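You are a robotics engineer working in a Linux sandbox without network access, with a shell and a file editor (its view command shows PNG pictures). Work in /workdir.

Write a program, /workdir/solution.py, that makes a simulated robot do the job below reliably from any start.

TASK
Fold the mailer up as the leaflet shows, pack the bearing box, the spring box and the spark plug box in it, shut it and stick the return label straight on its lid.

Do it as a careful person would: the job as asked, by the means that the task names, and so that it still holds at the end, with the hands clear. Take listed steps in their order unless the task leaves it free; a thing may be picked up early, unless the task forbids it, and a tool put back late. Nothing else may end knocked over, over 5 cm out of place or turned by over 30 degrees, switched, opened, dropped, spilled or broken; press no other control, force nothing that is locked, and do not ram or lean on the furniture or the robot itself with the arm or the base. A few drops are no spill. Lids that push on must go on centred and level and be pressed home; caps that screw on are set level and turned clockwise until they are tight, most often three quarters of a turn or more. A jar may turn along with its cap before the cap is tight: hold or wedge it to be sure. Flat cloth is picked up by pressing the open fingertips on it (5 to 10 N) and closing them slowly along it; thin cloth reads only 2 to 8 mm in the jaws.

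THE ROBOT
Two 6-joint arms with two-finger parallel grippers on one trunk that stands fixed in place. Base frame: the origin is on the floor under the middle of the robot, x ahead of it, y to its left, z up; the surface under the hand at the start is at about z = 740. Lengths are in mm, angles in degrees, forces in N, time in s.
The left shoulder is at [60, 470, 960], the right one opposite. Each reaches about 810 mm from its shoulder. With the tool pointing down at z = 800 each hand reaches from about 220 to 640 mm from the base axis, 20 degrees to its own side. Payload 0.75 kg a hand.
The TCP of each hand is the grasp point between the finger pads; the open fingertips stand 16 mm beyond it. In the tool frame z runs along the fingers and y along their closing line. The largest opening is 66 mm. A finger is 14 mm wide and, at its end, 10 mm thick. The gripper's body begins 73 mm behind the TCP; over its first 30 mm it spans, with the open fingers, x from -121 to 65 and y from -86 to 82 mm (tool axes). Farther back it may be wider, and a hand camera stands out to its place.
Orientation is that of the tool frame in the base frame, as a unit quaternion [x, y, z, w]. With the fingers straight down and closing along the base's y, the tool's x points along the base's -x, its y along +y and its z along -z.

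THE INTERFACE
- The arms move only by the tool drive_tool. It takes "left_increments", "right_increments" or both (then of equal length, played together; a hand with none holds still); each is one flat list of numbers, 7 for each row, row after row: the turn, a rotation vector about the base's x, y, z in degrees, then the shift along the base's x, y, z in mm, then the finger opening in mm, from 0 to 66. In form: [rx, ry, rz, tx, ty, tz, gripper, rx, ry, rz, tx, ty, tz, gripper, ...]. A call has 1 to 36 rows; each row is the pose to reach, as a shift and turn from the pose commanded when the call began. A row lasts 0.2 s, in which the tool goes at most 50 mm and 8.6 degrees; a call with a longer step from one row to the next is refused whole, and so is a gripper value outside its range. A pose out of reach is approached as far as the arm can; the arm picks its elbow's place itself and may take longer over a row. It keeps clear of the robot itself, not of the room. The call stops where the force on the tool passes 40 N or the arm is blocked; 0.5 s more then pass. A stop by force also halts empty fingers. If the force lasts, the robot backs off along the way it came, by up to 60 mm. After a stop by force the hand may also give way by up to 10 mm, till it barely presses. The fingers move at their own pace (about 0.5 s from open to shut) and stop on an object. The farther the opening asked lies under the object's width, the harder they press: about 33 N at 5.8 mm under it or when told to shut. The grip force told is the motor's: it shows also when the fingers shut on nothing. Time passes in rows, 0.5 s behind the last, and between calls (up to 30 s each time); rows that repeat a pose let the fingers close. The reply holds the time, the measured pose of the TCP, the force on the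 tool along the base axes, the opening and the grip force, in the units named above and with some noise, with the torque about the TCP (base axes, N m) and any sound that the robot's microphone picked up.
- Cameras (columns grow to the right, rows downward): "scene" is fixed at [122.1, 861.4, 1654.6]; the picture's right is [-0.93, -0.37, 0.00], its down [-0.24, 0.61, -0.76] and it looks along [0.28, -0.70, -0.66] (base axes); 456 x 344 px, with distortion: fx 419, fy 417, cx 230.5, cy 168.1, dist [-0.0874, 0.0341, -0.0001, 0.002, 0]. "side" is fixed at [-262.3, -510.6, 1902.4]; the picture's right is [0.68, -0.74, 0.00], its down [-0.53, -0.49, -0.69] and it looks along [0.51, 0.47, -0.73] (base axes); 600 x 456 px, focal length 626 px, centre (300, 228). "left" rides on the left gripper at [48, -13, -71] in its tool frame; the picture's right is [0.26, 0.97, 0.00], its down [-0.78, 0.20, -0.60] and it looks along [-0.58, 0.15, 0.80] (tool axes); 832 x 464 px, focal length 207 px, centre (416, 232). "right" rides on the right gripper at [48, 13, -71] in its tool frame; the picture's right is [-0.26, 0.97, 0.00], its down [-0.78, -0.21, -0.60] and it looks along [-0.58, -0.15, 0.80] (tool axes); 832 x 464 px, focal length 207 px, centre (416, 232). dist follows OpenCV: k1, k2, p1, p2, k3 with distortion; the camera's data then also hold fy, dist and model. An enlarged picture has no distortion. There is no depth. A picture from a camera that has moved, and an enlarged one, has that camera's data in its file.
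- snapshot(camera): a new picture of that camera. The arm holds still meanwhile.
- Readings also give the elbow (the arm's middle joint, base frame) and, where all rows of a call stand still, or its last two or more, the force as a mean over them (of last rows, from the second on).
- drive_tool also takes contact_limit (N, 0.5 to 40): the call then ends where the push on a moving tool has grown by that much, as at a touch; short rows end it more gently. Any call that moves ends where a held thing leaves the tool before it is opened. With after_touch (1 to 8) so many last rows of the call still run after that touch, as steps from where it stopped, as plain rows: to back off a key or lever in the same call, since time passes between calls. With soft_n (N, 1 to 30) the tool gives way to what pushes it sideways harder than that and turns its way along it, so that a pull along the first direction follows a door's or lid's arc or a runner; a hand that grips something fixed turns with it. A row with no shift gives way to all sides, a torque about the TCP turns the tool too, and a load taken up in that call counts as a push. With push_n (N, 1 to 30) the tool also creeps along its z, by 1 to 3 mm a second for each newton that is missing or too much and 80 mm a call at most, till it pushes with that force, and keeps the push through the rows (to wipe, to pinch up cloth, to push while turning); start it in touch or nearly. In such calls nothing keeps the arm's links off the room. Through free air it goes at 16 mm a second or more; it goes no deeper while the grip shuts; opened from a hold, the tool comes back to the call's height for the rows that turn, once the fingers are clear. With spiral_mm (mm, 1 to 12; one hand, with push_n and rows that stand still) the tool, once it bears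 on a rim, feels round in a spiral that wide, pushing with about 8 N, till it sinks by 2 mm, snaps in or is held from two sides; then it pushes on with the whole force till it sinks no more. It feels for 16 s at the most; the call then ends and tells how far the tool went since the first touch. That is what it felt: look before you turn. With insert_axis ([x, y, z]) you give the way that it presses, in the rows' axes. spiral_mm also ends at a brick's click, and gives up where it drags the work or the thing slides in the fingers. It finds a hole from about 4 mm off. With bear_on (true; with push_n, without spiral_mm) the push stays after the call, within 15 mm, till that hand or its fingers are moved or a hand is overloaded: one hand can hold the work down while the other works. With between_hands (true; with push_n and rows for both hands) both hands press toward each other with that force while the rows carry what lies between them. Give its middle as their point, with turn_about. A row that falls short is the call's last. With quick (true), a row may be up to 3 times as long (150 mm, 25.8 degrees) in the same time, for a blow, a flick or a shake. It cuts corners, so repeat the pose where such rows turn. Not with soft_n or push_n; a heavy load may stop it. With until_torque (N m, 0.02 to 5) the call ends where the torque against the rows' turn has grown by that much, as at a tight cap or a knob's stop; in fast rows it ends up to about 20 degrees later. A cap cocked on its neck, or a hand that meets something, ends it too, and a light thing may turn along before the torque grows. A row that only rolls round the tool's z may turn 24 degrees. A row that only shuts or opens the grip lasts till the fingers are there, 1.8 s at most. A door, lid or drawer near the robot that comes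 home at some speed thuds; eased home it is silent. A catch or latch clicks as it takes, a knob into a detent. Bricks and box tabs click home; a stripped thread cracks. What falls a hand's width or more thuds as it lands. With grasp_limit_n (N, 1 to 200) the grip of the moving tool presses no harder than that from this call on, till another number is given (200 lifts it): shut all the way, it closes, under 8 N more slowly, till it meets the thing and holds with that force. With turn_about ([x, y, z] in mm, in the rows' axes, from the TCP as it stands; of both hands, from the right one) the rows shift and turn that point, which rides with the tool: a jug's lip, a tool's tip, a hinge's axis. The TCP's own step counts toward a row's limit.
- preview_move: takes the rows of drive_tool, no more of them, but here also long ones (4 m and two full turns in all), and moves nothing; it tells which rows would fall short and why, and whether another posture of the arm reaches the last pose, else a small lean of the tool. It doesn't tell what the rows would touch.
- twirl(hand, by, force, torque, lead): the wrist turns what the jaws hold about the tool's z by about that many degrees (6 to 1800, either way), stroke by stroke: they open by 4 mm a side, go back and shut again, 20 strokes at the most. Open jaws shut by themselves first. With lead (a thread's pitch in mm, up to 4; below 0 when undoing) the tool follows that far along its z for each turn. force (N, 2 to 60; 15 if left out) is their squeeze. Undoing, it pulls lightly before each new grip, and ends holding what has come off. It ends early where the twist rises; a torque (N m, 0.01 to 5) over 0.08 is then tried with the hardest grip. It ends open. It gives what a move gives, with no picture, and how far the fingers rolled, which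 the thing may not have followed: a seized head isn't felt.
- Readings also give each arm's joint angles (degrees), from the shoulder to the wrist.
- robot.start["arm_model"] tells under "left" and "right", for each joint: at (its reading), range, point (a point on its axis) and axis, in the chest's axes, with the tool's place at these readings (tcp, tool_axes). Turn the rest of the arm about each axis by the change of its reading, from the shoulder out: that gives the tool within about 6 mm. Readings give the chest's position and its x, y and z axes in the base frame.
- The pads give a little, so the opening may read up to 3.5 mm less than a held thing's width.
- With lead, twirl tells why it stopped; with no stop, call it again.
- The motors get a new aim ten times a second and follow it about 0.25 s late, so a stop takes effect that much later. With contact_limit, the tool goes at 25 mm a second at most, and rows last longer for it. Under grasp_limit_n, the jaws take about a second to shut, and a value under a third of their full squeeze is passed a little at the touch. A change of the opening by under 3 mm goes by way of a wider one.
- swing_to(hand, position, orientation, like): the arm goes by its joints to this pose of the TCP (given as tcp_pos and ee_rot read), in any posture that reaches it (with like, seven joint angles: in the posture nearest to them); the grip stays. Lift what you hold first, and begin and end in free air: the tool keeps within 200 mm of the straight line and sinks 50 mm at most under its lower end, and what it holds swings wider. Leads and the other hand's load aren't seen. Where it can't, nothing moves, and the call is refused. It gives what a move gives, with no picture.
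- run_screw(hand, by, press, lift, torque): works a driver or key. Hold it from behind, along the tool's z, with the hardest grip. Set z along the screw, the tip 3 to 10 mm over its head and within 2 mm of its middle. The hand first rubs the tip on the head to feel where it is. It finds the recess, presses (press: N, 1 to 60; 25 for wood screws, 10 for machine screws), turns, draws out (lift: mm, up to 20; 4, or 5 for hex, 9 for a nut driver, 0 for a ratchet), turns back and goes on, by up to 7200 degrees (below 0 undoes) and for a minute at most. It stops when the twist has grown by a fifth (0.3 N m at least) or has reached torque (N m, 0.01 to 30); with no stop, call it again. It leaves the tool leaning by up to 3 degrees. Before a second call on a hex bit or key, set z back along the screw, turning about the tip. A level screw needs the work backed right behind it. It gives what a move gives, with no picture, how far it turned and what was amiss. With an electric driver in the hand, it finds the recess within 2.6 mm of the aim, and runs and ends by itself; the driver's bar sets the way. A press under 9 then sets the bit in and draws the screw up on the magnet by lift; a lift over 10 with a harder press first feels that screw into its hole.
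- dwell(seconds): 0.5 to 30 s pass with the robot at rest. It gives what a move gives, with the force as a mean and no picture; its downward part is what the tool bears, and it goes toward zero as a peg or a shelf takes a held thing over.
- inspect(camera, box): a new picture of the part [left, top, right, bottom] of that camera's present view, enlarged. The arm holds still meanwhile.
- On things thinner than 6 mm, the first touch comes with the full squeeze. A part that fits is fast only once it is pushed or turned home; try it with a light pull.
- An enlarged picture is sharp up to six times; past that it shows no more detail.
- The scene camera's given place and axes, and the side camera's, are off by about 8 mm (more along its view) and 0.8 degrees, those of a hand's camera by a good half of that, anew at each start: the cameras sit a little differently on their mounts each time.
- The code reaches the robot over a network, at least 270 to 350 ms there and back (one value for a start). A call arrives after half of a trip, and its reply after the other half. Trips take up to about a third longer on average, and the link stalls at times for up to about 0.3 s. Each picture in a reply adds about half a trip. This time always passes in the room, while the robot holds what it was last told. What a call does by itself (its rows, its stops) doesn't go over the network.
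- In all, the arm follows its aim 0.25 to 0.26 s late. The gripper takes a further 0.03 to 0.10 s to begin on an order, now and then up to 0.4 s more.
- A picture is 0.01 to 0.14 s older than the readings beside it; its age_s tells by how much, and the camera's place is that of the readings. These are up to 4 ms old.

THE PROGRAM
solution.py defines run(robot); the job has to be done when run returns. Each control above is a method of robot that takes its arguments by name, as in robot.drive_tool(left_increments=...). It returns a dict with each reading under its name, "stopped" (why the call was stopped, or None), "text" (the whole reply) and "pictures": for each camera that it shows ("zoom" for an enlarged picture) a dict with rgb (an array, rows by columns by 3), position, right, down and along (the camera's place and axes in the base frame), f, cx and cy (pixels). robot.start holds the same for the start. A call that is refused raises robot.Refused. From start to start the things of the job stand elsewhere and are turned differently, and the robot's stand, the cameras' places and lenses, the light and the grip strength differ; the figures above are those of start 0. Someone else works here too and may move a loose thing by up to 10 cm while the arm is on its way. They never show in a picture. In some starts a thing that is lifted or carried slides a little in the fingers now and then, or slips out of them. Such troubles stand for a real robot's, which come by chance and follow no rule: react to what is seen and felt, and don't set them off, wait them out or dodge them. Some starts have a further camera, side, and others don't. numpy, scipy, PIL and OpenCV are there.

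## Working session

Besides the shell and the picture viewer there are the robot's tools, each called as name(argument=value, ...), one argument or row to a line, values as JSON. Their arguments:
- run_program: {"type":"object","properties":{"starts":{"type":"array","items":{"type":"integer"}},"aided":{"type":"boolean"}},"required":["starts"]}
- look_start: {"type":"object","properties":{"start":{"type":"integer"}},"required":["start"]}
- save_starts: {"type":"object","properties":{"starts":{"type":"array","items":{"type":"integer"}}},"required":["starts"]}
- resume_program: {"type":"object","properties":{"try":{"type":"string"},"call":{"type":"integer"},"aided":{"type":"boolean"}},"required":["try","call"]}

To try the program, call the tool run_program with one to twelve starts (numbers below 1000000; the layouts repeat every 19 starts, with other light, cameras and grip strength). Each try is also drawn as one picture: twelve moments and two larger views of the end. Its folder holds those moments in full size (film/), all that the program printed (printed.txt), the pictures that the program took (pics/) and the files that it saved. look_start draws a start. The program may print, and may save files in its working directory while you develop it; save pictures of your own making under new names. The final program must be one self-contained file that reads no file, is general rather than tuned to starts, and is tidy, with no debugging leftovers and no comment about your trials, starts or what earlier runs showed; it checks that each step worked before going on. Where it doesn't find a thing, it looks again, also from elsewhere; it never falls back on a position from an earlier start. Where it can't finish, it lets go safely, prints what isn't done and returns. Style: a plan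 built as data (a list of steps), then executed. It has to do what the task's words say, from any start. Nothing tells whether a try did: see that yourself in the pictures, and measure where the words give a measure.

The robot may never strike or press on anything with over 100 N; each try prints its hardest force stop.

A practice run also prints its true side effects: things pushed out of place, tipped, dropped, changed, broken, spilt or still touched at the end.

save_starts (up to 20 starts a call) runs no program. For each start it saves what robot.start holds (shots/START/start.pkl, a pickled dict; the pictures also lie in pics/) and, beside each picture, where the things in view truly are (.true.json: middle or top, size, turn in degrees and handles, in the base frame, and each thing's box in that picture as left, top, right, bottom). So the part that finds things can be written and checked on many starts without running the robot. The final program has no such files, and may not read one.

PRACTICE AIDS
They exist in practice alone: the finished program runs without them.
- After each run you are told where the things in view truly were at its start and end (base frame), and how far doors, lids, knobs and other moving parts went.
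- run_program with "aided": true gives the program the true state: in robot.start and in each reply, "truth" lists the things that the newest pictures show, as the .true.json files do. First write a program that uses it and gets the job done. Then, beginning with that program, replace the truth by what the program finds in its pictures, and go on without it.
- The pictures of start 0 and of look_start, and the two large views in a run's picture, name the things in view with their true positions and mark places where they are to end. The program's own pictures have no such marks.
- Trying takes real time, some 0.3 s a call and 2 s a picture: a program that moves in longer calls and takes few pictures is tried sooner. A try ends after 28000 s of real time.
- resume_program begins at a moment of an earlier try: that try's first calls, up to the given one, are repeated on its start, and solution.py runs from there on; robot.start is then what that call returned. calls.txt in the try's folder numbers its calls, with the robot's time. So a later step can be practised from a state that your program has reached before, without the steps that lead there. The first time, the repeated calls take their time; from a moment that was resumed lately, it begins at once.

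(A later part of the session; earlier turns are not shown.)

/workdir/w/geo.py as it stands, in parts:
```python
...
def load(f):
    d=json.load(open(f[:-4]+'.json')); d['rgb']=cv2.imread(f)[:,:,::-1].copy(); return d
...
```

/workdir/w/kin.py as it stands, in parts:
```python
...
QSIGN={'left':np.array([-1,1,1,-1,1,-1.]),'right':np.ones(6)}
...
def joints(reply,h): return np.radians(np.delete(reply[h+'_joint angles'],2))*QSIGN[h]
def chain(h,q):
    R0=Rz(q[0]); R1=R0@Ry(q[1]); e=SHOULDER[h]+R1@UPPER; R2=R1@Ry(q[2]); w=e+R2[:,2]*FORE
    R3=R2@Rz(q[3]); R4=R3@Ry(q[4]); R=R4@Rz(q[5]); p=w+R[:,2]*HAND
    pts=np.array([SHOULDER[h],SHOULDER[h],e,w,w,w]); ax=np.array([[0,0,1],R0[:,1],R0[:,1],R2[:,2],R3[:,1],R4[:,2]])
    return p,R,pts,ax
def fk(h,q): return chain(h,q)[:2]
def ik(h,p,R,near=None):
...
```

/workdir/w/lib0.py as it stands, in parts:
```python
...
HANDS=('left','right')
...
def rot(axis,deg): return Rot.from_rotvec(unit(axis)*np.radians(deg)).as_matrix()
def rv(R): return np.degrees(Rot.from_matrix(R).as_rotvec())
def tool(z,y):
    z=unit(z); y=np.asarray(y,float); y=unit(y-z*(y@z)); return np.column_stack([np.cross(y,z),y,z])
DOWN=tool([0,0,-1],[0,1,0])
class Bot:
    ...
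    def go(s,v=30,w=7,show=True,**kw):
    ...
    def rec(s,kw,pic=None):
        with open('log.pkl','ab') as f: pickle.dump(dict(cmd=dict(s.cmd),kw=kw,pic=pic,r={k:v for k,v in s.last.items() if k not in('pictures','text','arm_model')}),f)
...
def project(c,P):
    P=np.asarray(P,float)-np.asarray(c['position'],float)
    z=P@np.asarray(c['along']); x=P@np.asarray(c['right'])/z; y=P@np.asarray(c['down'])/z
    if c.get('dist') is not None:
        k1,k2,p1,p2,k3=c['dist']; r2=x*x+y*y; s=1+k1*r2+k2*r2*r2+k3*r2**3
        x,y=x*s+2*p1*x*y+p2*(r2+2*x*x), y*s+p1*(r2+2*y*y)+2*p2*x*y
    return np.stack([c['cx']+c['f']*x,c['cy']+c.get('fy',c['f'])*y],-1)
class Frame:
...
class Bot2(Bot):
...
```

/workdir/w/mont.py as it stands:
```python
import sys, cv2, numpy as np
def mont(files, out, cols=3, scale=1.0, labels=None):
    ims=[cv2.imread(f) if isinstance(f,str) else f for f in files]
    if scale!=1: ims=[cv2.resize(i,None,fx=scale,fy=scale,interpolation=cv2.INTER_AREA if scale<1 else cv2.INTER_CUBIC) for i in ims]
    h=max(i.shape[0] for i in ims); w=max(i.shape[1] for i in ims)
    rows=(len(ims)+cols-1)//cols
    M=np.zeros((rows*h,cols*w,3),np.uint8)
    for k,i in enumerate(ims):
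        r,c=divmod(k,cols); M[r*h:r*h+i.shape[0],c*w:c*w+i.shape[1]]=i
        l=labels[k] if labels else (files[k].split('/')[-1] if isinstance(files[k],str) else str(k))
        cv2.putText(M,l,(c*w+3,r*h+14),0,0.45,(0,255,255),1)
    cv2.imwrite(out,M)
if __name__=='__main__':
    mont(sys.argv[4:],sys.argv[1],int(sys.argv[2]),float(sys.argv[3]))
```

View /workdir/w/a.png

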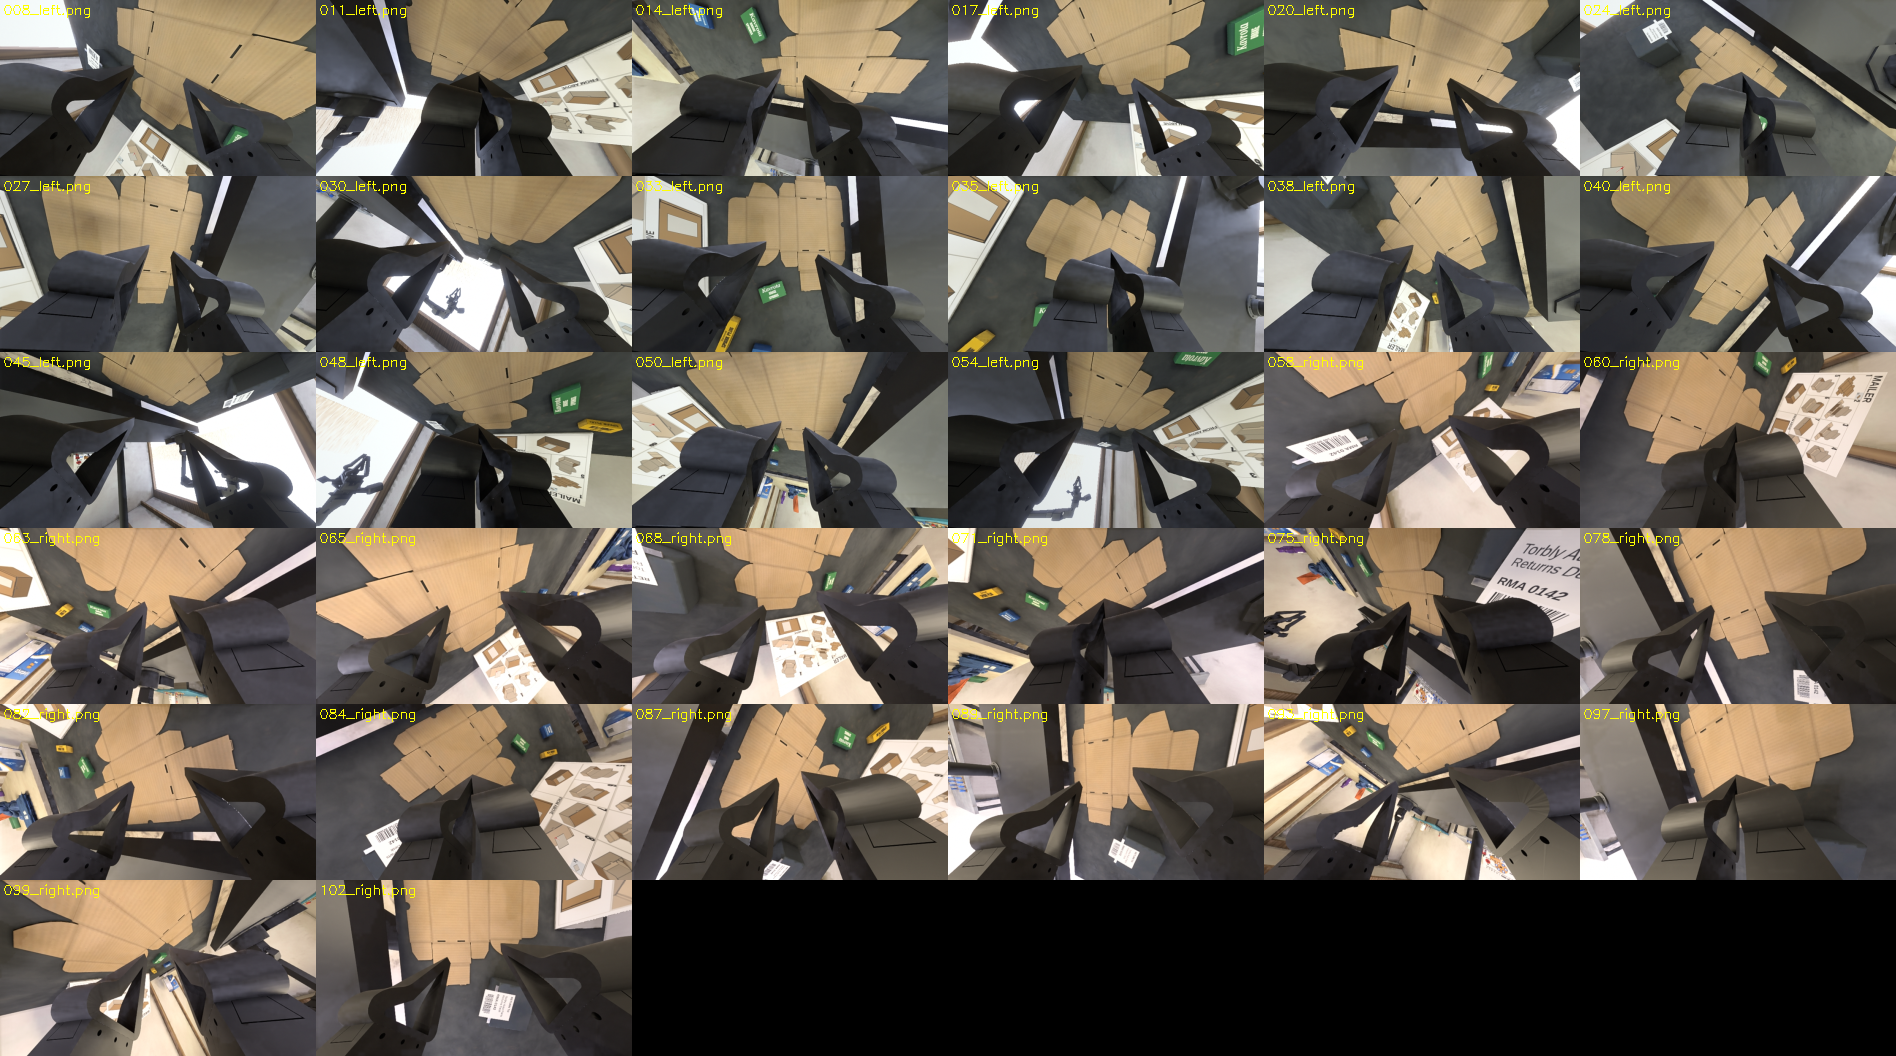

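```bash
cd /workdir && cat > w/cal.py <<'E'
import sys,pickle,numpy as np,cv2
exec(open('/workdir/w/lib0.py').read()); exec(open('/workdir/w/kin.py').read())
from scipy.optimize import least_squares
from scipy.ndimage import map_coordinates
def logs(d):
    out=[]
    with open(d+'/log.pkl','rb') as f:
        while True:
            try: out.append(pickle.load(f))
            except EOFError: return out
HALF=[(0,-109),(5,-110.3),(9,-114),(10.5,-119.5),(100,-119.5),(100,-117.5),(127,-115),(151.5,-101.5),(151.5,-63),(148.5,-60),(148.4,-57.5),(166,-57.5),(166,-53.5),(233,-50.5),(233,-40),(236,-38),(236,-20),(233,-18),(233,18),(236,20),(236,38),(233,40),(233,50.5),(166,53.5),(166,57.5),(148.4,57.5),(148.5,60),(151.5,63),(151.5,101.5),(127,115),(100,117.5),(100,119.5),(100,122.5),(110,127),(122,136),(135,152),(145,168),(145,203),(92,222),(92,229.5),(87,229.5),(87,265),(84,275),(77,282.5),(66.5,285.5),(0,285.5)]
def outline(H=HALF):
    H=np.array(H,float); return np.vstack([H,(H[::-1]*[-1,1])[1:-1]])
def samples(poly,step=5,z=3):
    P=[];T=[]
    for a,b in zip(poly,np.roll(poly,-1,0)):
        L=np.linalg.norm(b-a)
        if L<8: continue
        n=int(L/step)
        for t in (np.arange(n)+.5)/n: P.append([*(a+(b-a)*t),z]); T.append([*((b-a)/L),0])
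    return np.array(P),np.array(T)
def camRT(c): return np.column_stack([c['right'],c['down'],c['along']]),np.array(c['position'],float)
def withpose(c,R,t): return dict(c,position=t,right=R[:,0],down=R[:,1],along=R[:,2])
def finger_mask(c,p,R,g,grow=9):
    m=np.zeros(c['rgb'].shape[:2],np.uint8)
    for s in (1,-1):
        V=np.array([(x*w,s*(g/2+y),16-d) for d,w,ys in ((0,5,(0,1)),(58,29,(5,26)),(70,29,(6,26))) for x in (1,-1) for y in ys])
        uv=project(c,p+V@R.T); cv2.fillConvexPoly(m,cv2.convexHull(np.clip(uv,-3000,3000).astype(np.int32)),1)
    return cv2.dilate(m,np.ones((2*grow+1,)*2,np.uint8))
def cardness(rgb):
    f=rgb.astype(np.float32); return f[...,0]-f[...,2]*.8
def fit_cam(c,P,T,mask=None,ranges=(30,20,12,8,5,3,3,2)):
    img=cardness(c['rgb']); R0,t0=camRT(c); x=np.zeros(6); H,W=img.shape
    cam=lambda x: withpose(c,Rot.from_rotvec(x[:3]/57.3).as_matrix()@R0,t0+x[3:])
    for r in ranges:
        im=cv2.GaussianBlur(img,(0,0),max(.6,r/10)); cc=cam(x)
        uv=project(cc,P); t=project(cc,P+T*.5)-uv; n=np.stack([t[:,1],-t[:,0]],1); n/=np.linalg.norm(n,axis=1)[:,None]
        n*=np.sign(((project(cc,P+np.cross(T,[0,0,1])*.5)-uv)*n).sum(1))[:,None]
        ok=((P-cc['position'])@cc['along']>20)&(uv[:,0]>3)&(uv[:,0]<W-4)&(uv[:,1]>3)&(uv[:,1]<H-4)
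        s=np.arange(-r-1,r+1.01,.5); S=uv[:,None]+n[:,None]*s[None,:,None]
        v=map_coordinates(im,[S[...,1]-.5,S[...,0]-.5],order=1,mode='nearest'); g=v[:,:-2]-v[:,2:]
        if mask is not None: g[map_coordinates(mask,[S[...,1],S[...,0]],order=0,mode='nearest')[:,1:-1]>0]=0
        k=np.clip((g*np.exp(-.5*(s[1:-1]/r)**2)).argmax(1),1,g.shape[1]-2); i=np.arange(len(k))
        a,b,d=g[i,k-1],g[i,k],g[i,k+1]; off=s[1:-1][k]+.5*np.clip(.5*(a-d)/(a-2*b+d-1e-6),-1,1)
        ok&=b>.35*np.percentile(b[ok],85); q=uv+n*off[:,None]
        res=lambda x: np.r_[((project(cam(x),P[ok])-q[ok])*n[ok]).sum(1),x[:3]/6*r/5,x[3:]/15*r/5]
        o=least_squares(res,x,loss='cauchy',f_scale=max(.3,r/5)); x=o.x
    e=o.fun[:-6]
    return cam(x),x,np.median(abs(e)),(abs(e)<.7).sum(),(P[ok],q[ok],n[ok],e)
def draw(c,poly,z=3):
    im=c['rgb'][:,:,::-1].copy(); ok=(poly-c['position'])@c['along']>10
    uv=project(c,poly)
    for i in range(len(uv)):
        if ok[i] and ok[i-1]: cv2.line(im,tuple((uv[i]*16-8).astype(int)),tuple((uv[i-1]*16-8).astype(int)),(0,255,0),1,cv2.LINE_AA,4)
    return im
E
cat > w/t.py <<'E'
from cal import *
from mont import mont
out={}
for d,M in (('runs/006_start0',Frame([374,-22],-84)),('runs/006_start13',Frame([329,16],-89))):
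    P,T=samples(outline()); P=M.o+P@M.R.T; T=T@M.R.T; ims=[]; out[d]=[]
    poly=M.o+np.c_[outline(),np.full(len(outline()),3)]@M.R.T
    for L in logs(d):
        if not L['pic']: continue
        h,c=list(L['pic'].items())[0]; r=L['r']
        p=np.array(r[h+'_tcp_pos']); R=Rot.from_quat(r[h+'_ee_rot']).as_matrix()
        c2,x,e,n,m=fit_cam(c,P,T,finger_mask(c,p,R,r[h+'_opening']))
        R0,t0=camRT(c); R1,t1=camRT(c2); tp=t1+R1@R0.T@(p-t0)
        out[d].append(dict(h=h,c=c,c2=c2,r=r,cmd=L['cmd'][h],e=e,n=n,m=m))
        if d.endswith('0'): print(h[0],'rot',x[:3],'tool',R.T@x[:3],'cam',x[3:],'tcp',tp-p,f'{e:.2f}',n)
        ims.append(draw(c2,poly))
pickle.dump(out,open('w/fits.pkl','wb'))
mont(ims[:16],'w/a.png',4,.5)
E
PYTHONPATH=w python3 w/t.py
```

```text
Traceback (most recent call last):
  File "/workdir/w/t.py", line 1, in <module>
    from cal import *
  File "/workdir/w/cal.py", line 1, in <module>
    import sys,pickle,numpy as np,cv2
ModuleNotFoundError: No module named 'cv2'
```

View /workdir/w/a.png

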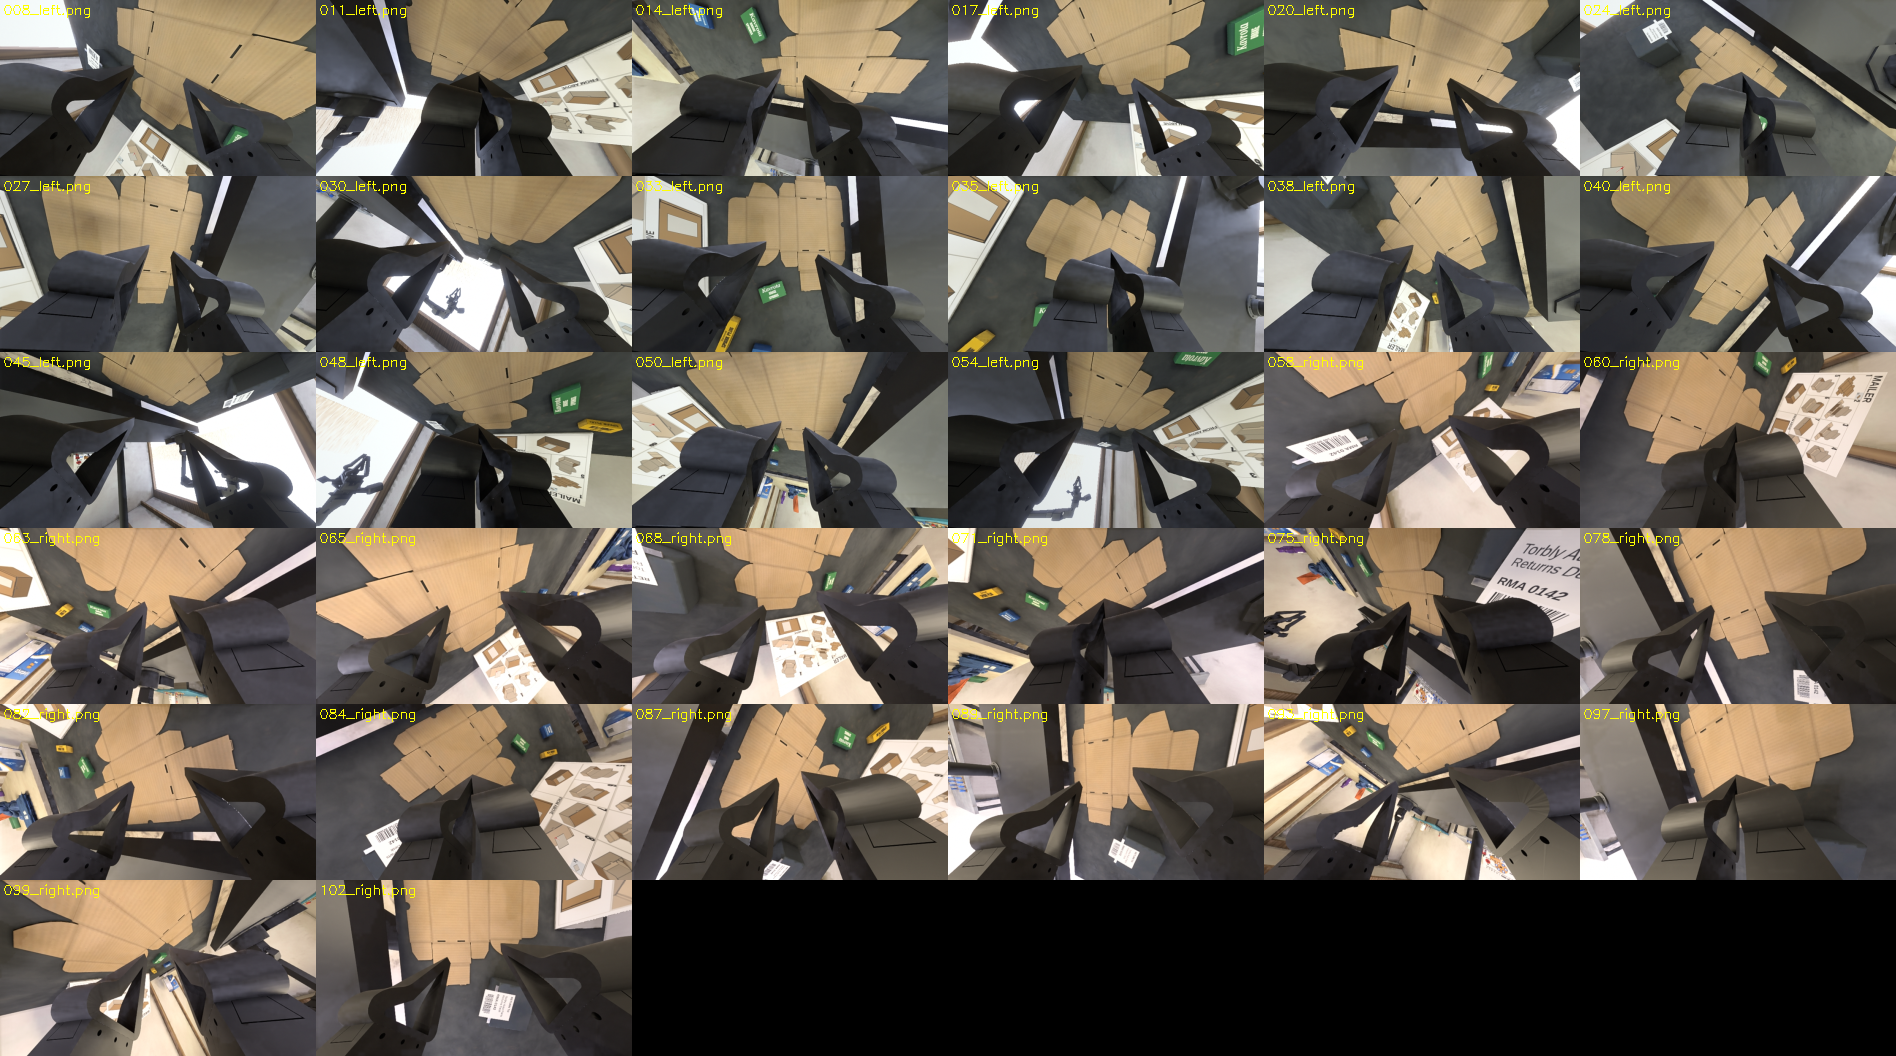

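```bash
cd /workdir && python3 w/t.py
```

```text
l rot [-0.5  2.5 -0.6] tool [ 2.1 -1.  -1.2] cam [ 1.1 10.2  0.6] tcp [-0.6 10.1  1.5] 0.08 171
l rot [2.  1.8 2.1] tool [ 3.2 -0.6 -0.9] cam [ 8.1 10.4  3.3] tcp [ 6.3 13.   2.8] 0.12 171
l rot [1.5 2.7 1.5] tool [-2.6 -1.3 -1.9] cam [8.4 1.3 2.5] tcp [3.9 3.9 2.3] 0.14 78
l rot [2.1 2.5 1.2] tool [ 0.7 -3.1 -1.4] cam [12.9  6.5 -0. ] tcp [9.5 8.9 1. ] 0.19 145
l rot [-0.6  2.3 -0.6] tool [-2.1 -0.4 -1.3] cam [8.4 1.8 5.5] tcp [5.  1.2 6.7] 0.16 241
l rot [0.3 2.7 0.4] tool [-0.8  2.1 -1.6] cam [-2.9 -0.2  4.6] tcp [-5.4  0.6  1.4] 0.07 137
l rot [1.9 2.  1.8] tool [-1.4  2.6 -1.6] cam [-1.8  3.5  2.1] tcp [-2.5  7.2 -1.2] 0.18 153
l rot [-0.9  2.4 -0.8] tool [ 1.9 -1.8 -0.8] cam [3.3 9.3 1.9] tcp [1.7 9.5 4.3] 0.10 204
l rot [-0.3  2.5 -0.9] tool [ 2.1 -1.6 -0.6] cam [ 5.4 12.4  1.9] tcp [ 3.7 13.   4. ] 0.10 171
l rot [0.7 2.9 0.5] tool [ 2.2 -1.4 -1.6] cam [ 4.9  9.4 -1.8] tcp [ 3.   9.9 -1.8] 0.17 147
l rot [ 1.5 -0.4  3.7] tool [ 1.5 -3.4 -1.5] cam [14.3  3.9  3.8] tcp [13.9  8.5  4.5] 0.14 159
l rot [1.1 2.7 0.4] tool [-2.8  0.1 -0.8] cam [8.5 2.3 4.1] tcp [4.9 3.7 5.4] 0.13 113
l rot [-1.2  2.5 -0.6] tool [ 1.  -2.4 -1.2] cam [ 3.6  6.1 -0.3] tcp [1.8 5.9 2.3] 0.11 238
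l rot [1.2 2.7 0.2] tool [ 0.9 -2.6 -1.2] cam [ 9.7  8.7 -1.1] tcp [6.8 9.9 0.5] 0.14 151
l rot [2.2 1.5 2.8] tool [ 3.2 -1.7 -1.3] cam [12.4  9.6  2. ] tcp [11.3 12.7  1.2] 0.15 191
l rot [-1.3  2.4 -0.1] tool [ 2.2 -0.1 -1.5] cam [-2.8  3.5  4.1] tcp [-4.2  2.8  4.1] 0.11 192
r rot [-0.9 -0.   1.2] tool [ 0.4  0.7 -1.2] cam [ 5.5 -5.2 -3.8] tcp [ 4.8 -5.1 -4.4] 0.25 139
r rot [-0.4 -0.   1.2] tool [-0.6  0.4 -1.1] cam [ 4.6  2.7 -1.8] tcp [ 2.9  2.5 -2.4] 0.09 182
r rot [-1.5  0.3  0.7] tool [-1.  -0.1 -1.3] cam [ 4.6  3.2 -1.6] tcp [ 3.8  1.2 -2.5] 0.11 172
r rot [0.6 0.6 1.1] tool [ 0.7 -0.7 -1. ] cam [ 2.7 -5.4  1.8] tcp [ 2.5 -6.4  2.4] 0.08 46
r rot [-0.2  0.1  1.5] tool [ 1.  -0.3 -1.1] cam [-1.5  0.3 -1.4] tcp [-1.5 -0.5 -1.3] 0.19 189
r rot [-0.7  0.   1.4] tool [ 0.8 -0.7 -1.2] cam [ 0.5  3.6 -3.3] tcp [ 0.1  2.3 -3.5] 0.15 178
r rot [-0.9  0.1  1.4] tool [ 1.1 -0.5 -1.1] cam [ 1.6  1.8 -3.5] tcp [ 1.2  0.8 -3.6] 0.21 214
r rot [-0.3  0.7  1.3] tool [ 1.3  0.1 -0.9] cam [ 2.5 -0.7 -1.8] tcp [ 1.8 -1.1 -1.7] 0.18 125
r rot [-0.4  0.2  1.2] tool [-0.4 -0.2 -1.3] cam [ 2.8 -0.7 -3.9] tcp [ 1.6 -1.8 -4.1] 0.16 151
r rot [-1.5 -0.2  0.7] tool [-0.4  0.7 -1.4] cam [ 7.2 -0.1 -0.9] tcp [ 6.8 -1.5 -2.2] 0.14 112
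r rot [-1.8 -0.1  0.2] tool [ 0.9 -0.8 -1.3] cam [ 4.8 -3.4 -5. ] tcp [ 5.1 -4.4 -3.7] 0.16 138
r rot [-0.9  0.2  1.3] tool [ 0.9  0.3 -1.3] cam [ 2.1 -4.  -3.6] tcp [ 2.  -3.9 -3.7] 0.15 163
r rot [-0.8  0.3  1.1] tool [-0.5  0.3 -1.3] cam [ 4.8  0.4 -3.3] tcp [ 3.5 -0.6 -3.9] 0.14 230
r rot [-0.1 -0.1  1.2] tool [-0.7 -0.2 -1. ] cam [ 4.   2.5 -1.4] tcp [ 2.3  2.1 -1.6] 0.10 165
r rot [-0.1  0.8  1.2] tool [-0.4 -0.8 -1.2] cam [ 1.1  2.5 -3.3] tcp [ 0.1  1.  -2.5] 0.25 170
r rot [-0.4 -0.4  1. ] tool [ 0.2  0.5 -1. ] cam [ 2.5  2.  -2. ] tcp [ 2.2  2.7 -1.8] 0.12 177
```

```bash
cd /workdir && cat > w/t.py <<'E'
from cal import *
np.set_printoptions(precision=2)
F=pickle.load(open('w/fits.pkl','rb'))
def gtorque(h,q):
    p,R,pts,ax=chain(h,q); e,w=pts[2],pts[3]; s=pts[0]
    ms=[(0.79,s+(e-s)*.85,1),(0.32,e+(w-e)*.35,2),(0.41,e+(w-e)*.85,3),(0.115,w+R[:,2]*47,4),(0.65,w+R[:,2]*95-R[:,0]*12,5)]
    t=np.zeros(6)
    for m,c,j in ms:
        for k in range(j+1): t[k]+=ax[k]@np.cross((c-pts[k])/1000,[0,0,-9.81*m])
    return t
for d,c0 in zip(F,([374,-22],[329,16])):
  D=[f for f in F[d] if f['n']>90 and f['e']<.3]
  for f in D:
    h=f['h']; f['q']=joints(f['r'],h); f['p']=np.array(f['r'][h+'_tcp_pos']); f['R']=Rot.from_quat(f['r'][h+'_ee_rot']).as_matrix()
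    f['qi']=ik(h,f['p'],f['R'],f['q']); f['qc']=ik(h,*f['cmd'][:2],f['q']); f['tau']=gtorque(h,f['q'])
    Rc,tc=camRT(f['c']); f['he']=(f['R'].T@Rc,f['R'].T@(tc-f['p']))
  print('fk vs reading',np.std([fk(f['h'],f['q'])[0]-f['p'] for f in D],0), 'he',np.std([f['he'][1] for f in D if f['h']=='left'],0),np.std([rv(f['he'][0]@D[0]['he'][0].T) for f in D if f['h']=='left'],0))
  for mode in ('off','off+comp','off+comp+back'):
    def res(x,pr=True):
        out=[]; W=rot([0,0,1],x[0]); c=np.array([*c0,740.])
        for f in D:
            y=x[3+24*(f['h']=='right'):][:24]
            dq=y[:6]+('comp' in mode)*y[12:18]*f['tau']+('back' in mode)*y[18:24]*np.tanh(f['tau']/.03)
            p,R=fk(f['h'],f['q']+np.radians(dq)); p0,R0=fk(f['h'],f['q']); Rc,tc=camRT(f['c'])
            Rp=R@Rot.from_rotvec(np.radians(y[6:9])).as_matrix()@R0.T@Rc; tp=p+R@(R0.T@(tc-p0)+y[9:12])
            R2,t2=camRT(f['c2']); R2=W@R2; t2=c+W@(t2-c)+[x[1],x[2],0]
            out.append(np.r_[rv(R2@Rp.T)*4,t2-tp])
        out=np.array(out)
        return np.r_[out.ravel(),x[:3]*[2,2,2],x[3:]*.1] if pr else out
    o=least_squares(res,np.zeros(51),loss='soft_l1',f_scale=.7); r=res(o.x,False)
    print(d,mode,'rms',np.sqrt((r**2).mean(0))/[4,4,4,1,1,1],'blank',o.x[:3])
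    for k in (3,27): y=o.x[k:k+24]; print('    off',y[:6],'he',y[6:12],'comp',y[12:18],'back',y[18:])
  A=np.array([f['tau'] for f in D]); E=np.degrees([f['q']-f['qc'] for f in D])
  for j in range(6):
    X=np.c_[A[:,j],np.ones(len(A))]; w=np.linalg.lstsq(X,E[:,j],rcond=None)[0]; print('  sag',j,w,np.std(E[:,j]-X@w).round(2),np.ptp(A[:,j]).round(2),A[:,j].mean().round(2))
E
python3 w/t.py
```

```text
fk vs reading [0.26 0.19 0.25] he [0.31 0.33 0.12] [0.06 0.06 0.02]
runs/006_start0 off rms [0.21 0.1  0.11 0.85 1.05 0.71] blank [-0.01 -3.83  0.86]
    off [ 0.8   0.44 -0.56 -0.96  2.9  -0.86] he [-0.02 -0.14  0.75  4.75 -1.84 -4.38] comp [-0. -0.  0. -0.  0. -0.] back [ 0. -0.  0.  0. -0. -0.]
    off [ 0.12  0.2  -0.14 -0.06  0.78 -0.48] he [ 0.19 -0.14 -0.57 -0.25 -2.05  2.52] comp [0. 0. 0. 0. 0. 0.] back [0. 0. 0. 0. 0. 0.]
runs/006_start0 off+comp rms [0.2  0.11 0.09 0.83 1.06 0.7 ] blank [ 0.01 -3.53  0.93]
    off [ 0.82  0.62 -0.56 -0.95  2.89 -0.92] he [-0.01 -0.15  0.8   4.74 -1.86 -4.49] comp [-0.   -0.02 -0.01 -0.    0.11  1.3 ] back [-0. -0. -0.  0.  0. -0.]
    off [ 0.09  0.35 -0.2  -0.07  0.79 -0.5 ] he [ 0.18 -0.15 -0.59 -0.21 -2.04  2.34] comp [-0.   -0.01 -0.   -0.25  0.06  1.9 ] back [0. 0. 0. 0. 0. 0.]
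runs/006_start0 off+comp+back rms [0.2  0.12 0.09 0.82 1.05 0.69] blank [ 0.01 -3.57  0.88]
    off [ 0.82  0.32 -0.29 -0.95  2.9  -0.94] he [-0.01 -0.15  0.82  4.74 -1.85 -4.49] comp [ 0.   -0.02 -0.01 -0.04  0.03 -2.13] back [ 0.    0.32 -0.29  0.01  0.01  0.16]
    off [ 0.09  0.17 -0.13 -0.06  0.79 -0.51] he [ 0.15 -0.14 -0.57 -0.23 -1.99  2.35] comp [-0.   -0.01  0.02  0.26  0.6   0.81] back [ 0.    0.17 -0.13 -0.12 -0.08  0.02]
  sag 0 [0.   0.06] 0.42 0.0 0.0
  sag 1 [-0.01  0.73] 1.39 5.45 6.9
  sag 2 [-0.85  2.21] 2.02 0.8 3.44
  sag 3 [ 3.91 -0.53] 2.59 0.86 0.03
  sag 4 [0.94 1.11] 1.78 0.53 0.06
  sag 5 [26.16  0.46] 2.88 0.1 0.0
fk vs reading [0.27 0.27 0.36] he [0.45 0.43 0.27] [0.08 0.06 0.06]
runs/006_start13 off rms [0.25 0.14 0.13 0.95 1.22 0.74] blank [ 0.76  1.58 -0.25]
    off [ 0.63 -0.13 -0.01 -1.37  0.07 -0.78] he [ 0.    0.04  2.18 -0.42 -0.38 -2.04] comp [ 0.  0.  0.  0.  0. -0.] back [-0.  0. -0. -0. -0. -0.]
    off [ 1.22  0.15  0.03 -2.66 -2.07  1.83] he [-0.01 -0.18  0.61 -2.46 -0.65 -0.88] comp [0. 0. 0. 0. 0. 0.] back [0. 0. 0. 0. 0. 0.]
runs/006_start13 off+comp rms [0.26 0.14 0.13 0.96 1.21 0.65] blank [ 0.76  1.44 -0.27]
    off [ 0.62 -0.19 -0.28 -1.39  0.07 -0.8 ] he [ 0.01  0.01  2.2  -0.48 -0.37 -1.88] comp [ 0.    0.    0.08  0.15  0.16 -0.33] back [-0. -0.  0. -0.  0.  0.]
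    off [ 1.22 -0.14 -0.06 -2.69 -2.13  2.02] he [-0.02 -0.23  0.43 -2.5  -0.73 -0.6 ] comp [ 0.    0.03  0.05 -0.17  0.68  1.1 ] back [0. 0. 0. 0. 0. 0.]
runs/006_start13 off+comp+back rms [0.25 0.14 0.13 0.97 1.23 0.63] blank [ 0.77  1.48 -0.25]
    off [ 0.62 -0.12 -0.08 -1.38  0.06 -0.92] he [ 0.02  0.02  2.29 -0.46 -0.31 -1.83] comp [ 0.    0.01  0.05 -0.16  0.55  0.41] back [-0.   -0.12 -0.08  0.1  -0.07 -0.03]
    off [ 1.22 -0.09 -0.06 -2.61 -2.11  1.96] he [-0.01 -0.22  0.49 -2.47 -0.69 -0.65] comp [ 0.    0.04  0.06 -0.67  0.32 -1.75] back [-0.   -0.09 -0.06  0.21  0.06  0.18]
  sag 0 [ 0.   -0.02] 0.36 0.0 0.0
  sag 1 [-0.24  2.58] 1.26 5.27 7.41
  sag 2 [ 2.03 -7.45] 1.34 0.88 3.43
  sag 3 [3.25 0.07] 1.64 0.93 -0.02
  sag 4 [-3.17  1.3 ] 1.4 0.59 0.07
  sag 5 [-15.17   0.2 ] 1.77 0.09 -0.0
```

```bash
cd /workdir && cat >> w/cal.py <<'E'
def gtorque(h,q):
    p,R,pts,ax=chain(h,q); e,w=pts[2],pts[3]; s=pts[0]
    ms=[(0.79,s+(e-s)*.85,1),(0.32,e+(w-e)*.35,2),(0.41,e+(w-e)*.85,3),(0.115,w+R[:,2]*47,4),(0.65,w+R[:,2]*95-R[:,0]*12,5)]
    t=np.zeros(6)
    for m,c,j in ms:
        for k in range(j+1): t[k]+=ax[k]@np.cross((c-pts[k])/1000,[0,0,-9.81*m])
    return t
E
cat > w/t.py <<'E'
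from cal import *
np.set_printoptions(precision=2)
F=pickle.load(open('w/fits.pkl','rb'))
for d in F:
 for h in HANDS:
  D=[f for f in F[d] if f['h']==h]
  for f in D: f['q']=joints(f['r'],h); f['tau']=gtorque(h,f['q'])
  def res(x):
    o=[]
    for f in D:
        qc=ik(h,f['cmd'][0]+x[:3],f['cmd'][1]@Rot.from_rotvec(np.radians(x[3:6])).as_matrix(),f['q'])
        o.append(np.degrees(f['q']-qc)-x[6:12]*f['tau'])
    return np.array(o)
  o=least_squares(lambda x:np.r_[res(x).ravel(),x*.001],np.zeros(12),loss='soft_l1',f_scale=.3)
  print(d,h,o.x,'rms',res(o.x).std(0))
  if d.endswith('0') and h=='right':
    r=res(o.x); Q=np.degrees([f['q'] for f in D])
    for i in range(1,len(D)): print(r[i],np.round(Q[i]-Q[i-1]))
E
python3 w/t.py
```

```text
runs/006_start0 left [-0.11 -0.14  6.06 -0.86 -0.53 -0.11  0.    0.1   0.07  1.11  0.98  3.72] rms [0.19 1.02 0.51 0.25 0.34 0.37]
runs/006_start0 right [-0.54 -0.5  11.73 -1.25 -0.68  0.07 -0.    0.14 -0.01  1.07  0.52  2.71] rms [0.22 1.07 0.48 0.24 0.29 0.3 ]
[ 0.37  1.33  0.18  0.12 -0.69  0.11] [-25. -21.  19.  28.   2. -92.]
[-0.21  1.31 -0.15  0.31  0.03  0.15] [ 15.  -4.  15. -57. -22. -16.]
[ 0.15 -0.42  0.11  0.02  0.1   0.1 ] [-11.  36. -45.  66.  52. 254.]
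[ 0.39 -0.23 -0.18 -0.13  0.3   0.62] [-11.   5. -17.   3.  -2. -75.]
[-0.06  1.66 -0.31  0.64  0.1  -0.63] [ 13. -54.  82.  14. -63.  21.]
[-0.23 -0.11  0.37 -0.1   0.19  0.3 ] [  3.   0.  -2.  -2.  -1. -19.]
[ 0.12 -0.14  0.5   0.15 -0.14  0.07] [-13.   7. -22. -22.  41.  -4.]
[-0.2  -0.28 -0.09  0.26  0.15  0.05] [  21.   48.  -77.  -30.   24. -186.]
[-0.15  1.73 -0.51  0.34  0.29 -0.5 ] [ 15. -30.  74. -44. -47.  72.]
[-0.08  1.6  -0.07  0.1   0.29 -0.46] [ -0.  -7.   3.  -3.   4. 170.]
[ 0.19 -0.78  0.76 -0.42 -0.38 -0.03] [-20.  25. -48.  49.  35. -96.]
[-0.17  1.64 -0.29 -0.    0.15 -0.14] [   5.  -12.   12.  -14.   -4. -110.]
[ 0.18  1.87 -0.59  0.07  0.43  0.  ] [-14. -17.  39.  60. -31. -49.]
[ 0.08 -0.83  0.66  0.37 -0.38  0.08] [ -2.  40. -74. -36.  61. -28.]
[ 0.41  1.52 -0.46 -0.15  0.13  0.07] [-14. -33.  77.  60. -69. 118.]
runs/006_start13 left [-0.33  0.74  6.61  0.39 -0.72  0.15  0.    0.2  -0.04  0.72  0.3   7.88] rms [0.19 1.15 0.24 0.26 0.17 0.31]
runs/006_start13 right [-1.5  -2.28 13.25 -1.36 -0.66  0.08  0.    0.15 -0.04  0.92  0.02  2.82] rms [0.22 1.15 0.41 0.27 0.2  0.28]
```

```bash
cd /workdir && cat > w/exp.py <<'E'
def run(robot):
    b=Bot2(robot)
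    for P in ({'left':([400,150,900],DOWN),'right':([300,-330,880],DOWN)},{'left':([350,300,880],tool([0,-.7,-.7],[1,0,0])),'right':([380,-60,900],tool([.1,.5,-.7],[-1,0,0]))}):
        Q={}
        for h in HANDS:
            p,R=P[h]; p=np.array(p,float); Q[h]=ik(h,p,R)
            b.last=robot.swing_to(hand=h,position=list(p),orientation=list(Rot.from_matrix(R).as_quat()),like=list(np.insert(np.degrees(Q[h]*QSIGN[h]),2,0)))
            b.cmd[h]=(p,R,66); b.rec('swing')
        def at(d,n=1): b.go(**{h:[(*fk(h,Q[h]+np.radians(d)*np.array([1,-1,1,1,1,1])),66,n)] for h in HANDS},show=False)
        for d in (.4,.8,1.2,1.6,2,2.4,2.8,3.2,3.2,3.2,2.8,2.4,2,1.6,1.2,.8,.4,0,-.4,-.4,-.4): at(d)
        for t in (2,4,8,16): b.last=robot.dwell(seconds=t); b.rec('dwell')
        for d,n in ((4,1),(4,1),(4,1),(0,1),(0,1),(0,1),(4,10),(4,1),(4,1),(0,10),(0,1),(0,1)): at(d,n)
E
cat w/lib0.py w/kin.py w/exp.py > solution.py
```

```text
(no output)
```

run_program(
  starts=[13],
  aided=true,
)

```text
start 13: the program crashed; ended at 61 s after 28 calls; force stops 0; side effects: none; picture: runs/007_start13/film.png
truly, at the start (base frame, mm): mailer middle [329.0, 16.0, 741.0], turned -89.0 degrees; bearing box middle [503.0, 439.0, 749.0], turned 165.0 degrees; mailer inside top [333.0, 16.0, 743.0], turned -89.0 degrees; spring box middle [468.0, 249.0, 749.0], turned -161.0 degrees; spark plug box middle [594.0, 366.0, 751.0], turned -113.0 degrees; return label middle [452.0, -254.0, 815.0], turned -103.0 degrees; mailer front wall middle [241.0, 14.0, 741.0], turned to 0.0 degrees (shut 90.0, open 0.0); mailer left inner wall middle [323.0, 220.0, 741.0], turned to 0.0 degrees (shut 90.0, open 0.0); mailer right front ear middle [245.0, -111.0, 741.0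], turned to -0.0 degrees (shut 90.0, open 0.0); mailer right outer wall middle [332.0, -119.0, 741.0], turned to -0.0 degrees (shut 90.0, open 0.0); mailer left wall top middle [324.0, 186.0, 741.0], turned to 0.0 degrees (shut 90.0, open 0.0); mailer back wall middle [417.0, 18.0, 741.0], turned to -0.0 degrees (shut 90.0, open 0.0); mailer right wall top middle [333.0, -154.0, 741.0], turned to 0.0 degrees (shut 90.0, open 0.0); mailer left front ear middle [239.0, 139.0, 741.0], turned to -0.0 degrees (shut 90.0, open 0.0); mailer left outer wall middle [325.0, 151.0, 741.0], turned to -0.0 degrees (shut 90.0, open 0.0); mailer right back ear middle [418.0, -107.0, 741.0], turned to 0.0 degrees (shut 90.0, open 0.0)
truly, at the end (base frame, mm): mailer middle [329.0, 16.0, 741.0], turned -89.0 degrees; bearing box middle [503.0, 439.0, 749.0], turned 165.0 degrees; mailer inside top [333.0, 16.0, 743.0], turned -89.0 degrees; spring box middle [468.0, 249.0, 749.0], turned -161.0 degrees; spark plug box middle [594.0, 366.0, 751.0], turned -113.0 degrees; return label middle [452.0, -254.0, 815.0], turned -103.0 degrees; mailer left back ear middle [412.0, 143.0, 741.0], turned to 0.0 degrees (shut 90.0, open 0.0); mailer left outer wall middle [325.0, 151.0, 741.0], turned to -0.0 degrees (shut 90.0, open 0.0); mailer left wall top middle [324.0, 186.0, 741.0], turned to 0.0 degrees (shut 90.0, open 0.0); mailer left inner wall middle [323.0, 220.0, 741.0], turned to 0.0 degrees (shut 90.0, open 0.0); mailer left lid wing middle [500.0, 135.0, 741.0], turned to 0.0 degrees (shut 90.0, open 0.0); mailer right inner wall middle [334.0, -188.0, 741.0], turned to 0.0 degrees (shut 90.0, open 0.0); mailer back wall middle [417.0, 18.0, 741.0], turned to -0.0 degrees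 (shut 90.0, open 0.0); mailer left front ear middle [239.0, 139.0, 741.0], turned to -0.0 degrees (shut 90.0, open 0.0); mailer right wall top middle [333.0, -154.0, 741.0], turned to 0.0 degrees (shut 90.0, open 0.0); mailer lid middle [503.0, 20.0, 741.0], turned to -0.0 degrees (shut 90.0, open 0.0)
truly, parts that move: mailer front wall turns from 90 (shut) to 0 (open) degrees: 0 at the start, 0 to 0 on the way, 0 at the end; mailer left inner wall turns from 90 (shut) to 0 (open) degrees: 0 at the start, 0 to 0 on the way, 0 at the end; mailer right front ear turns from 90 (shut) to 0 (open) degrees: -0 at the start, -0 to -0 on the way, -0 at the end; mailer right outer wall turns from 90 (shut) to 0 (open) degrees: -0 at the start, -0 to -0 on the way, -0 at the end; mailer left wall top turns from 90 (shut) to 0 (open) degrees: 0 at the start, 0 to 0 on the way, 0 at the end; mailer back wall turns from 90 (shut) to 0 (open) degrees: -0 at the start, -0 to -0 on the way, -0 at the end; mailer right wall top turns from 90 (shut) to 0 (open) degrees: 0 at the start, 0 to 0 on the way, 0 at the end; mailer left front ear turns from 90 (shut) to 0 (open) degrees: -0 at the start, -0 to -0 on the way, -0 at the end
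Traceback (most recent call last):
  File "solution.py", line 145, in run
    for d,n in ((4,1),(4,1),(4,1),(0,1),(0,1),(0,1),(4,10),(4,1),(4,1),(0,10),(0,1),(0,1)): at(d,n)
                                                                                            ~~^^^^^
  File "solution.py", line 142, in at
    def at(d,n=1): b.go(**{h:[(*fk(h,Q[h]+np.radians(d)*np.array([1,-1,1,1,1,1])),66,n)] for h in HANDS},show=False)
                   ~~~~^^^^^^^^^^^^^^^^^^^^^^^^^^^^^^^^^^^^^^^^^^^^^^^^^^^^^^^^^^^^^^^^^^^^^^^^^^^^^^^^^^^^^^^^^^^^^
  File "solution.py", line 37, in go
    s.last=s.r.drive_tool(**args,**kw)
           ~~~~~~~~~~~~~~^^^^^^^^^^^^^
Refused: row 1 steps farther than a row can; nothing moved
```

```bash
cd /workdir && cat > w/t.py <<'E'
from cal import *
np.set_printoptions(precision=2,floatmode='fixed',sign=' ')
L=logs('runs/007_start13')
for i,l in enumerate(L[1:39]):
    r=l['r']; s=f"{r['time']:5.1f}"
    for h in HANDS:
        q=joints(r,h); qc=ik(h,*l['cmd'][h][:2],q)
        if i==0: globals()[h]=qc; print(h,np.degrees(qc),gtorque(h,q))
        if h=='left': s+=f" {np.degrees(qc-globals()[h])[0]:4.1f}"
        s+=' |'+' '.join(f'{x:4.1f}' for x in np.degrees(q-qc))+' F'+' '.join(f'{x:3.0f}' for x in r[h+'_force'])
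    print(s)
E
python3 w/t.py
```

```text
left [-43.26  26.07  84.11   0.00  69.82 -43.26] [ 0.00  7.36  3.41 -0.05  0.05  0.00]
right [ 30.26  -3.63 131.31   0.00  52.32  30.26] [ 0.00  3.91  2.84  0.03  0.04 -0.00]
  4.5  0.0 | 0.1  0.1  0.8 -0.0 -0.1  0.2 F -4   4   0 | 0.1  1.8 -0.4  0.3  0.5 -0.1 F  5   4  -1
  5.6  0.4 |-0.1  0.5  0.3 -0.3 -0.3 -0.1 F -1   0   0 |-0.1  1.5 -0.0 -0.2 -0.1 -0.2 F  6   3  -2
  6.8  0.8 |-0.2  0.9  0.2 -0.2 -0.4 -0.4 F  4  -3   0 |-0.1  1.6 -0.0 -0.3 -0.3  0.2 F  6   4  -2
  7.8  1.2 |-0.1  1.3 -0.0 -0.4 -0.2  0.2 F  4  -3  -0 |-0.2  1.7 -0.3 -0.1 -0.1 -0.2 F  6   3  -3
  8.9  1.6 |-0.1  1.7  0.1 -0.3 -0.3 -0.0 F  3  -3   1 |-0.1  1.4 -0.1 -0.4 -0.2 -0.2 F  7   2  -2
  9.9  2.0 |-0.1  2.1  0.1 -0.3 -0.5 -0.2 F  5  -4  -1 | 0.0  1.5 -0.1 -0.2 -0.3  0.0 F  6   4  -3
 11.0  2.4 |-0.1  2.4 -0.1 -0.3 -0.4  0.1 F  6  -6  -2 |-0.3  1.4 -0.0  0.0 -0.3 -0.3 F  5   4  -2
 12.0  2.8 |-0.1  2.4  0.1 -0.2 -0.6 -0.1 F  6  -5  -0 |-0.1  1.4 -0.0 -0.4 -0.4 -0.2 F  6   4  -3
 13.1  3.2 |-0.1  2.6 -0.0 -0.1 -0.3 -0.3 F  7  -6  -2 |-0.2  1.6 -0.2 -0.2 -0.2 -0.1 F  6   4  -3
 14.1  3.2 |-0.1  2.5  0.1 -0.1 -0.3 -0.3 F  6  -6  -2 |-0.1  1.5 -0.1 -0.2 -0.2 -0.1 F  5   3  -3
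 15.2  3.2 |-0.1  2.4  0.1 -0.0 -0.2 -0.3 F  6  -6  -2 |-0.1  1.5 -0.1 -0.1 -0.2 -0.1 F  6   3  -3
 16.2  2.8 | 0.3  2.0  0.5  0.3  0.2  0.1 F  1  -1  -2 | 0.0  1.1  0.3  0.3  0.1 -0.1 F  3   3  -2
 17.4  2.4 | 0.3  1.6  0.5 -0.0  0.5  0.5 F -2   2  -1 | 0.1  0.7  0.7  0.3  0.2 -0.2 F -0   1  -2
 18.5  2.0 | 0.2  1.2  0.6  0.2  0.3  0.2 F -2   2  -0 | 0.2  0.3  1.0  0.3  0.2 -0.1 F -4  -2  -1
 19.7  1.6 | 0.2  0.8  0.7  0.2  0.2  0.1 F -4   4  -0 | 0.2 -0.1  0.8 -0.0  0.3  0.2 F -4  -2  -0
 20.8  1.2 | 0.2  0.4  1.0  0.2 -0.0  0.2 F -4   4  -1 | 0.1 -0.3  1.0  0.2  0.1 -0.1 F -6  -3   1
 21.9  0.8 | 0.1  0.2  0.9  0.3  0.2  0.3 F -5   5   0 | 0.2  0.0  0.7  0.1  0.4  0.2 F -5  -3   1
 23.0  0.4 | 0.2  0.3  0.5  0.1  0.5  0.2 F -6   4   0 | 0.0  0.0  0.8  0.3  0.3 -0.3 F -5  -2   1
 24.0  0.0 | 0.2  0.0  0.9  0.2  0.2  0.3 F -5   5  -0 | 0.1 -0.1  0.7  0.3  0.2 -0.1 F -5  -2   1
 25.1 -0.4 | 0.2  0.3  0.5  0.1  0.4  0.1 F -4   5   0 | 0.1 -0.1  0.9  0.2  0.3  0.2 F -6  -2   1
 26.2 -0.4 | 0.2  0.3  0.4  0.1  0.4  0.1 F -5   4   0 | 0.1 -0.1  0.8  0.2  0.3  0.2 F -5  -2   1
 27.3 -0.4 | 0.2  0.4  0.3  0.1  0.4  0.1 F -5   5  -0 | 0.1 -0.1  0.7  0.2  0.3  0.2 F -4  -2   1
 30.1 -0.4 | 0.2  0.4  0.3  0.1  0.4  0.1 F -3   3   0 | 0.1  0.0  0.6  0.2  0.2  0.2 F -4  -1   1
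 35.0 -0.4 | 0.2  0.5  0.2  0.1  0.4  0.1 F -2   3   2 | 0.0  0.0  0.5  0.2  0.2  0.2 F -3  -1   1
 43.8 -0.4 | 0.1  0.6  0.2  0.0  0.3  0.1 F -1   2   0 | 0.0  0.1  0.3  0.2  0.1  0.2 F -3  -2   1
 60.7 -0.4 | 0.1  0.8  0.1  0.0  0.3 -0.0 F -0  -0   1 | 0.0  0.3  0.2  0.1  0.1  0.2 F -1  -1   1
```

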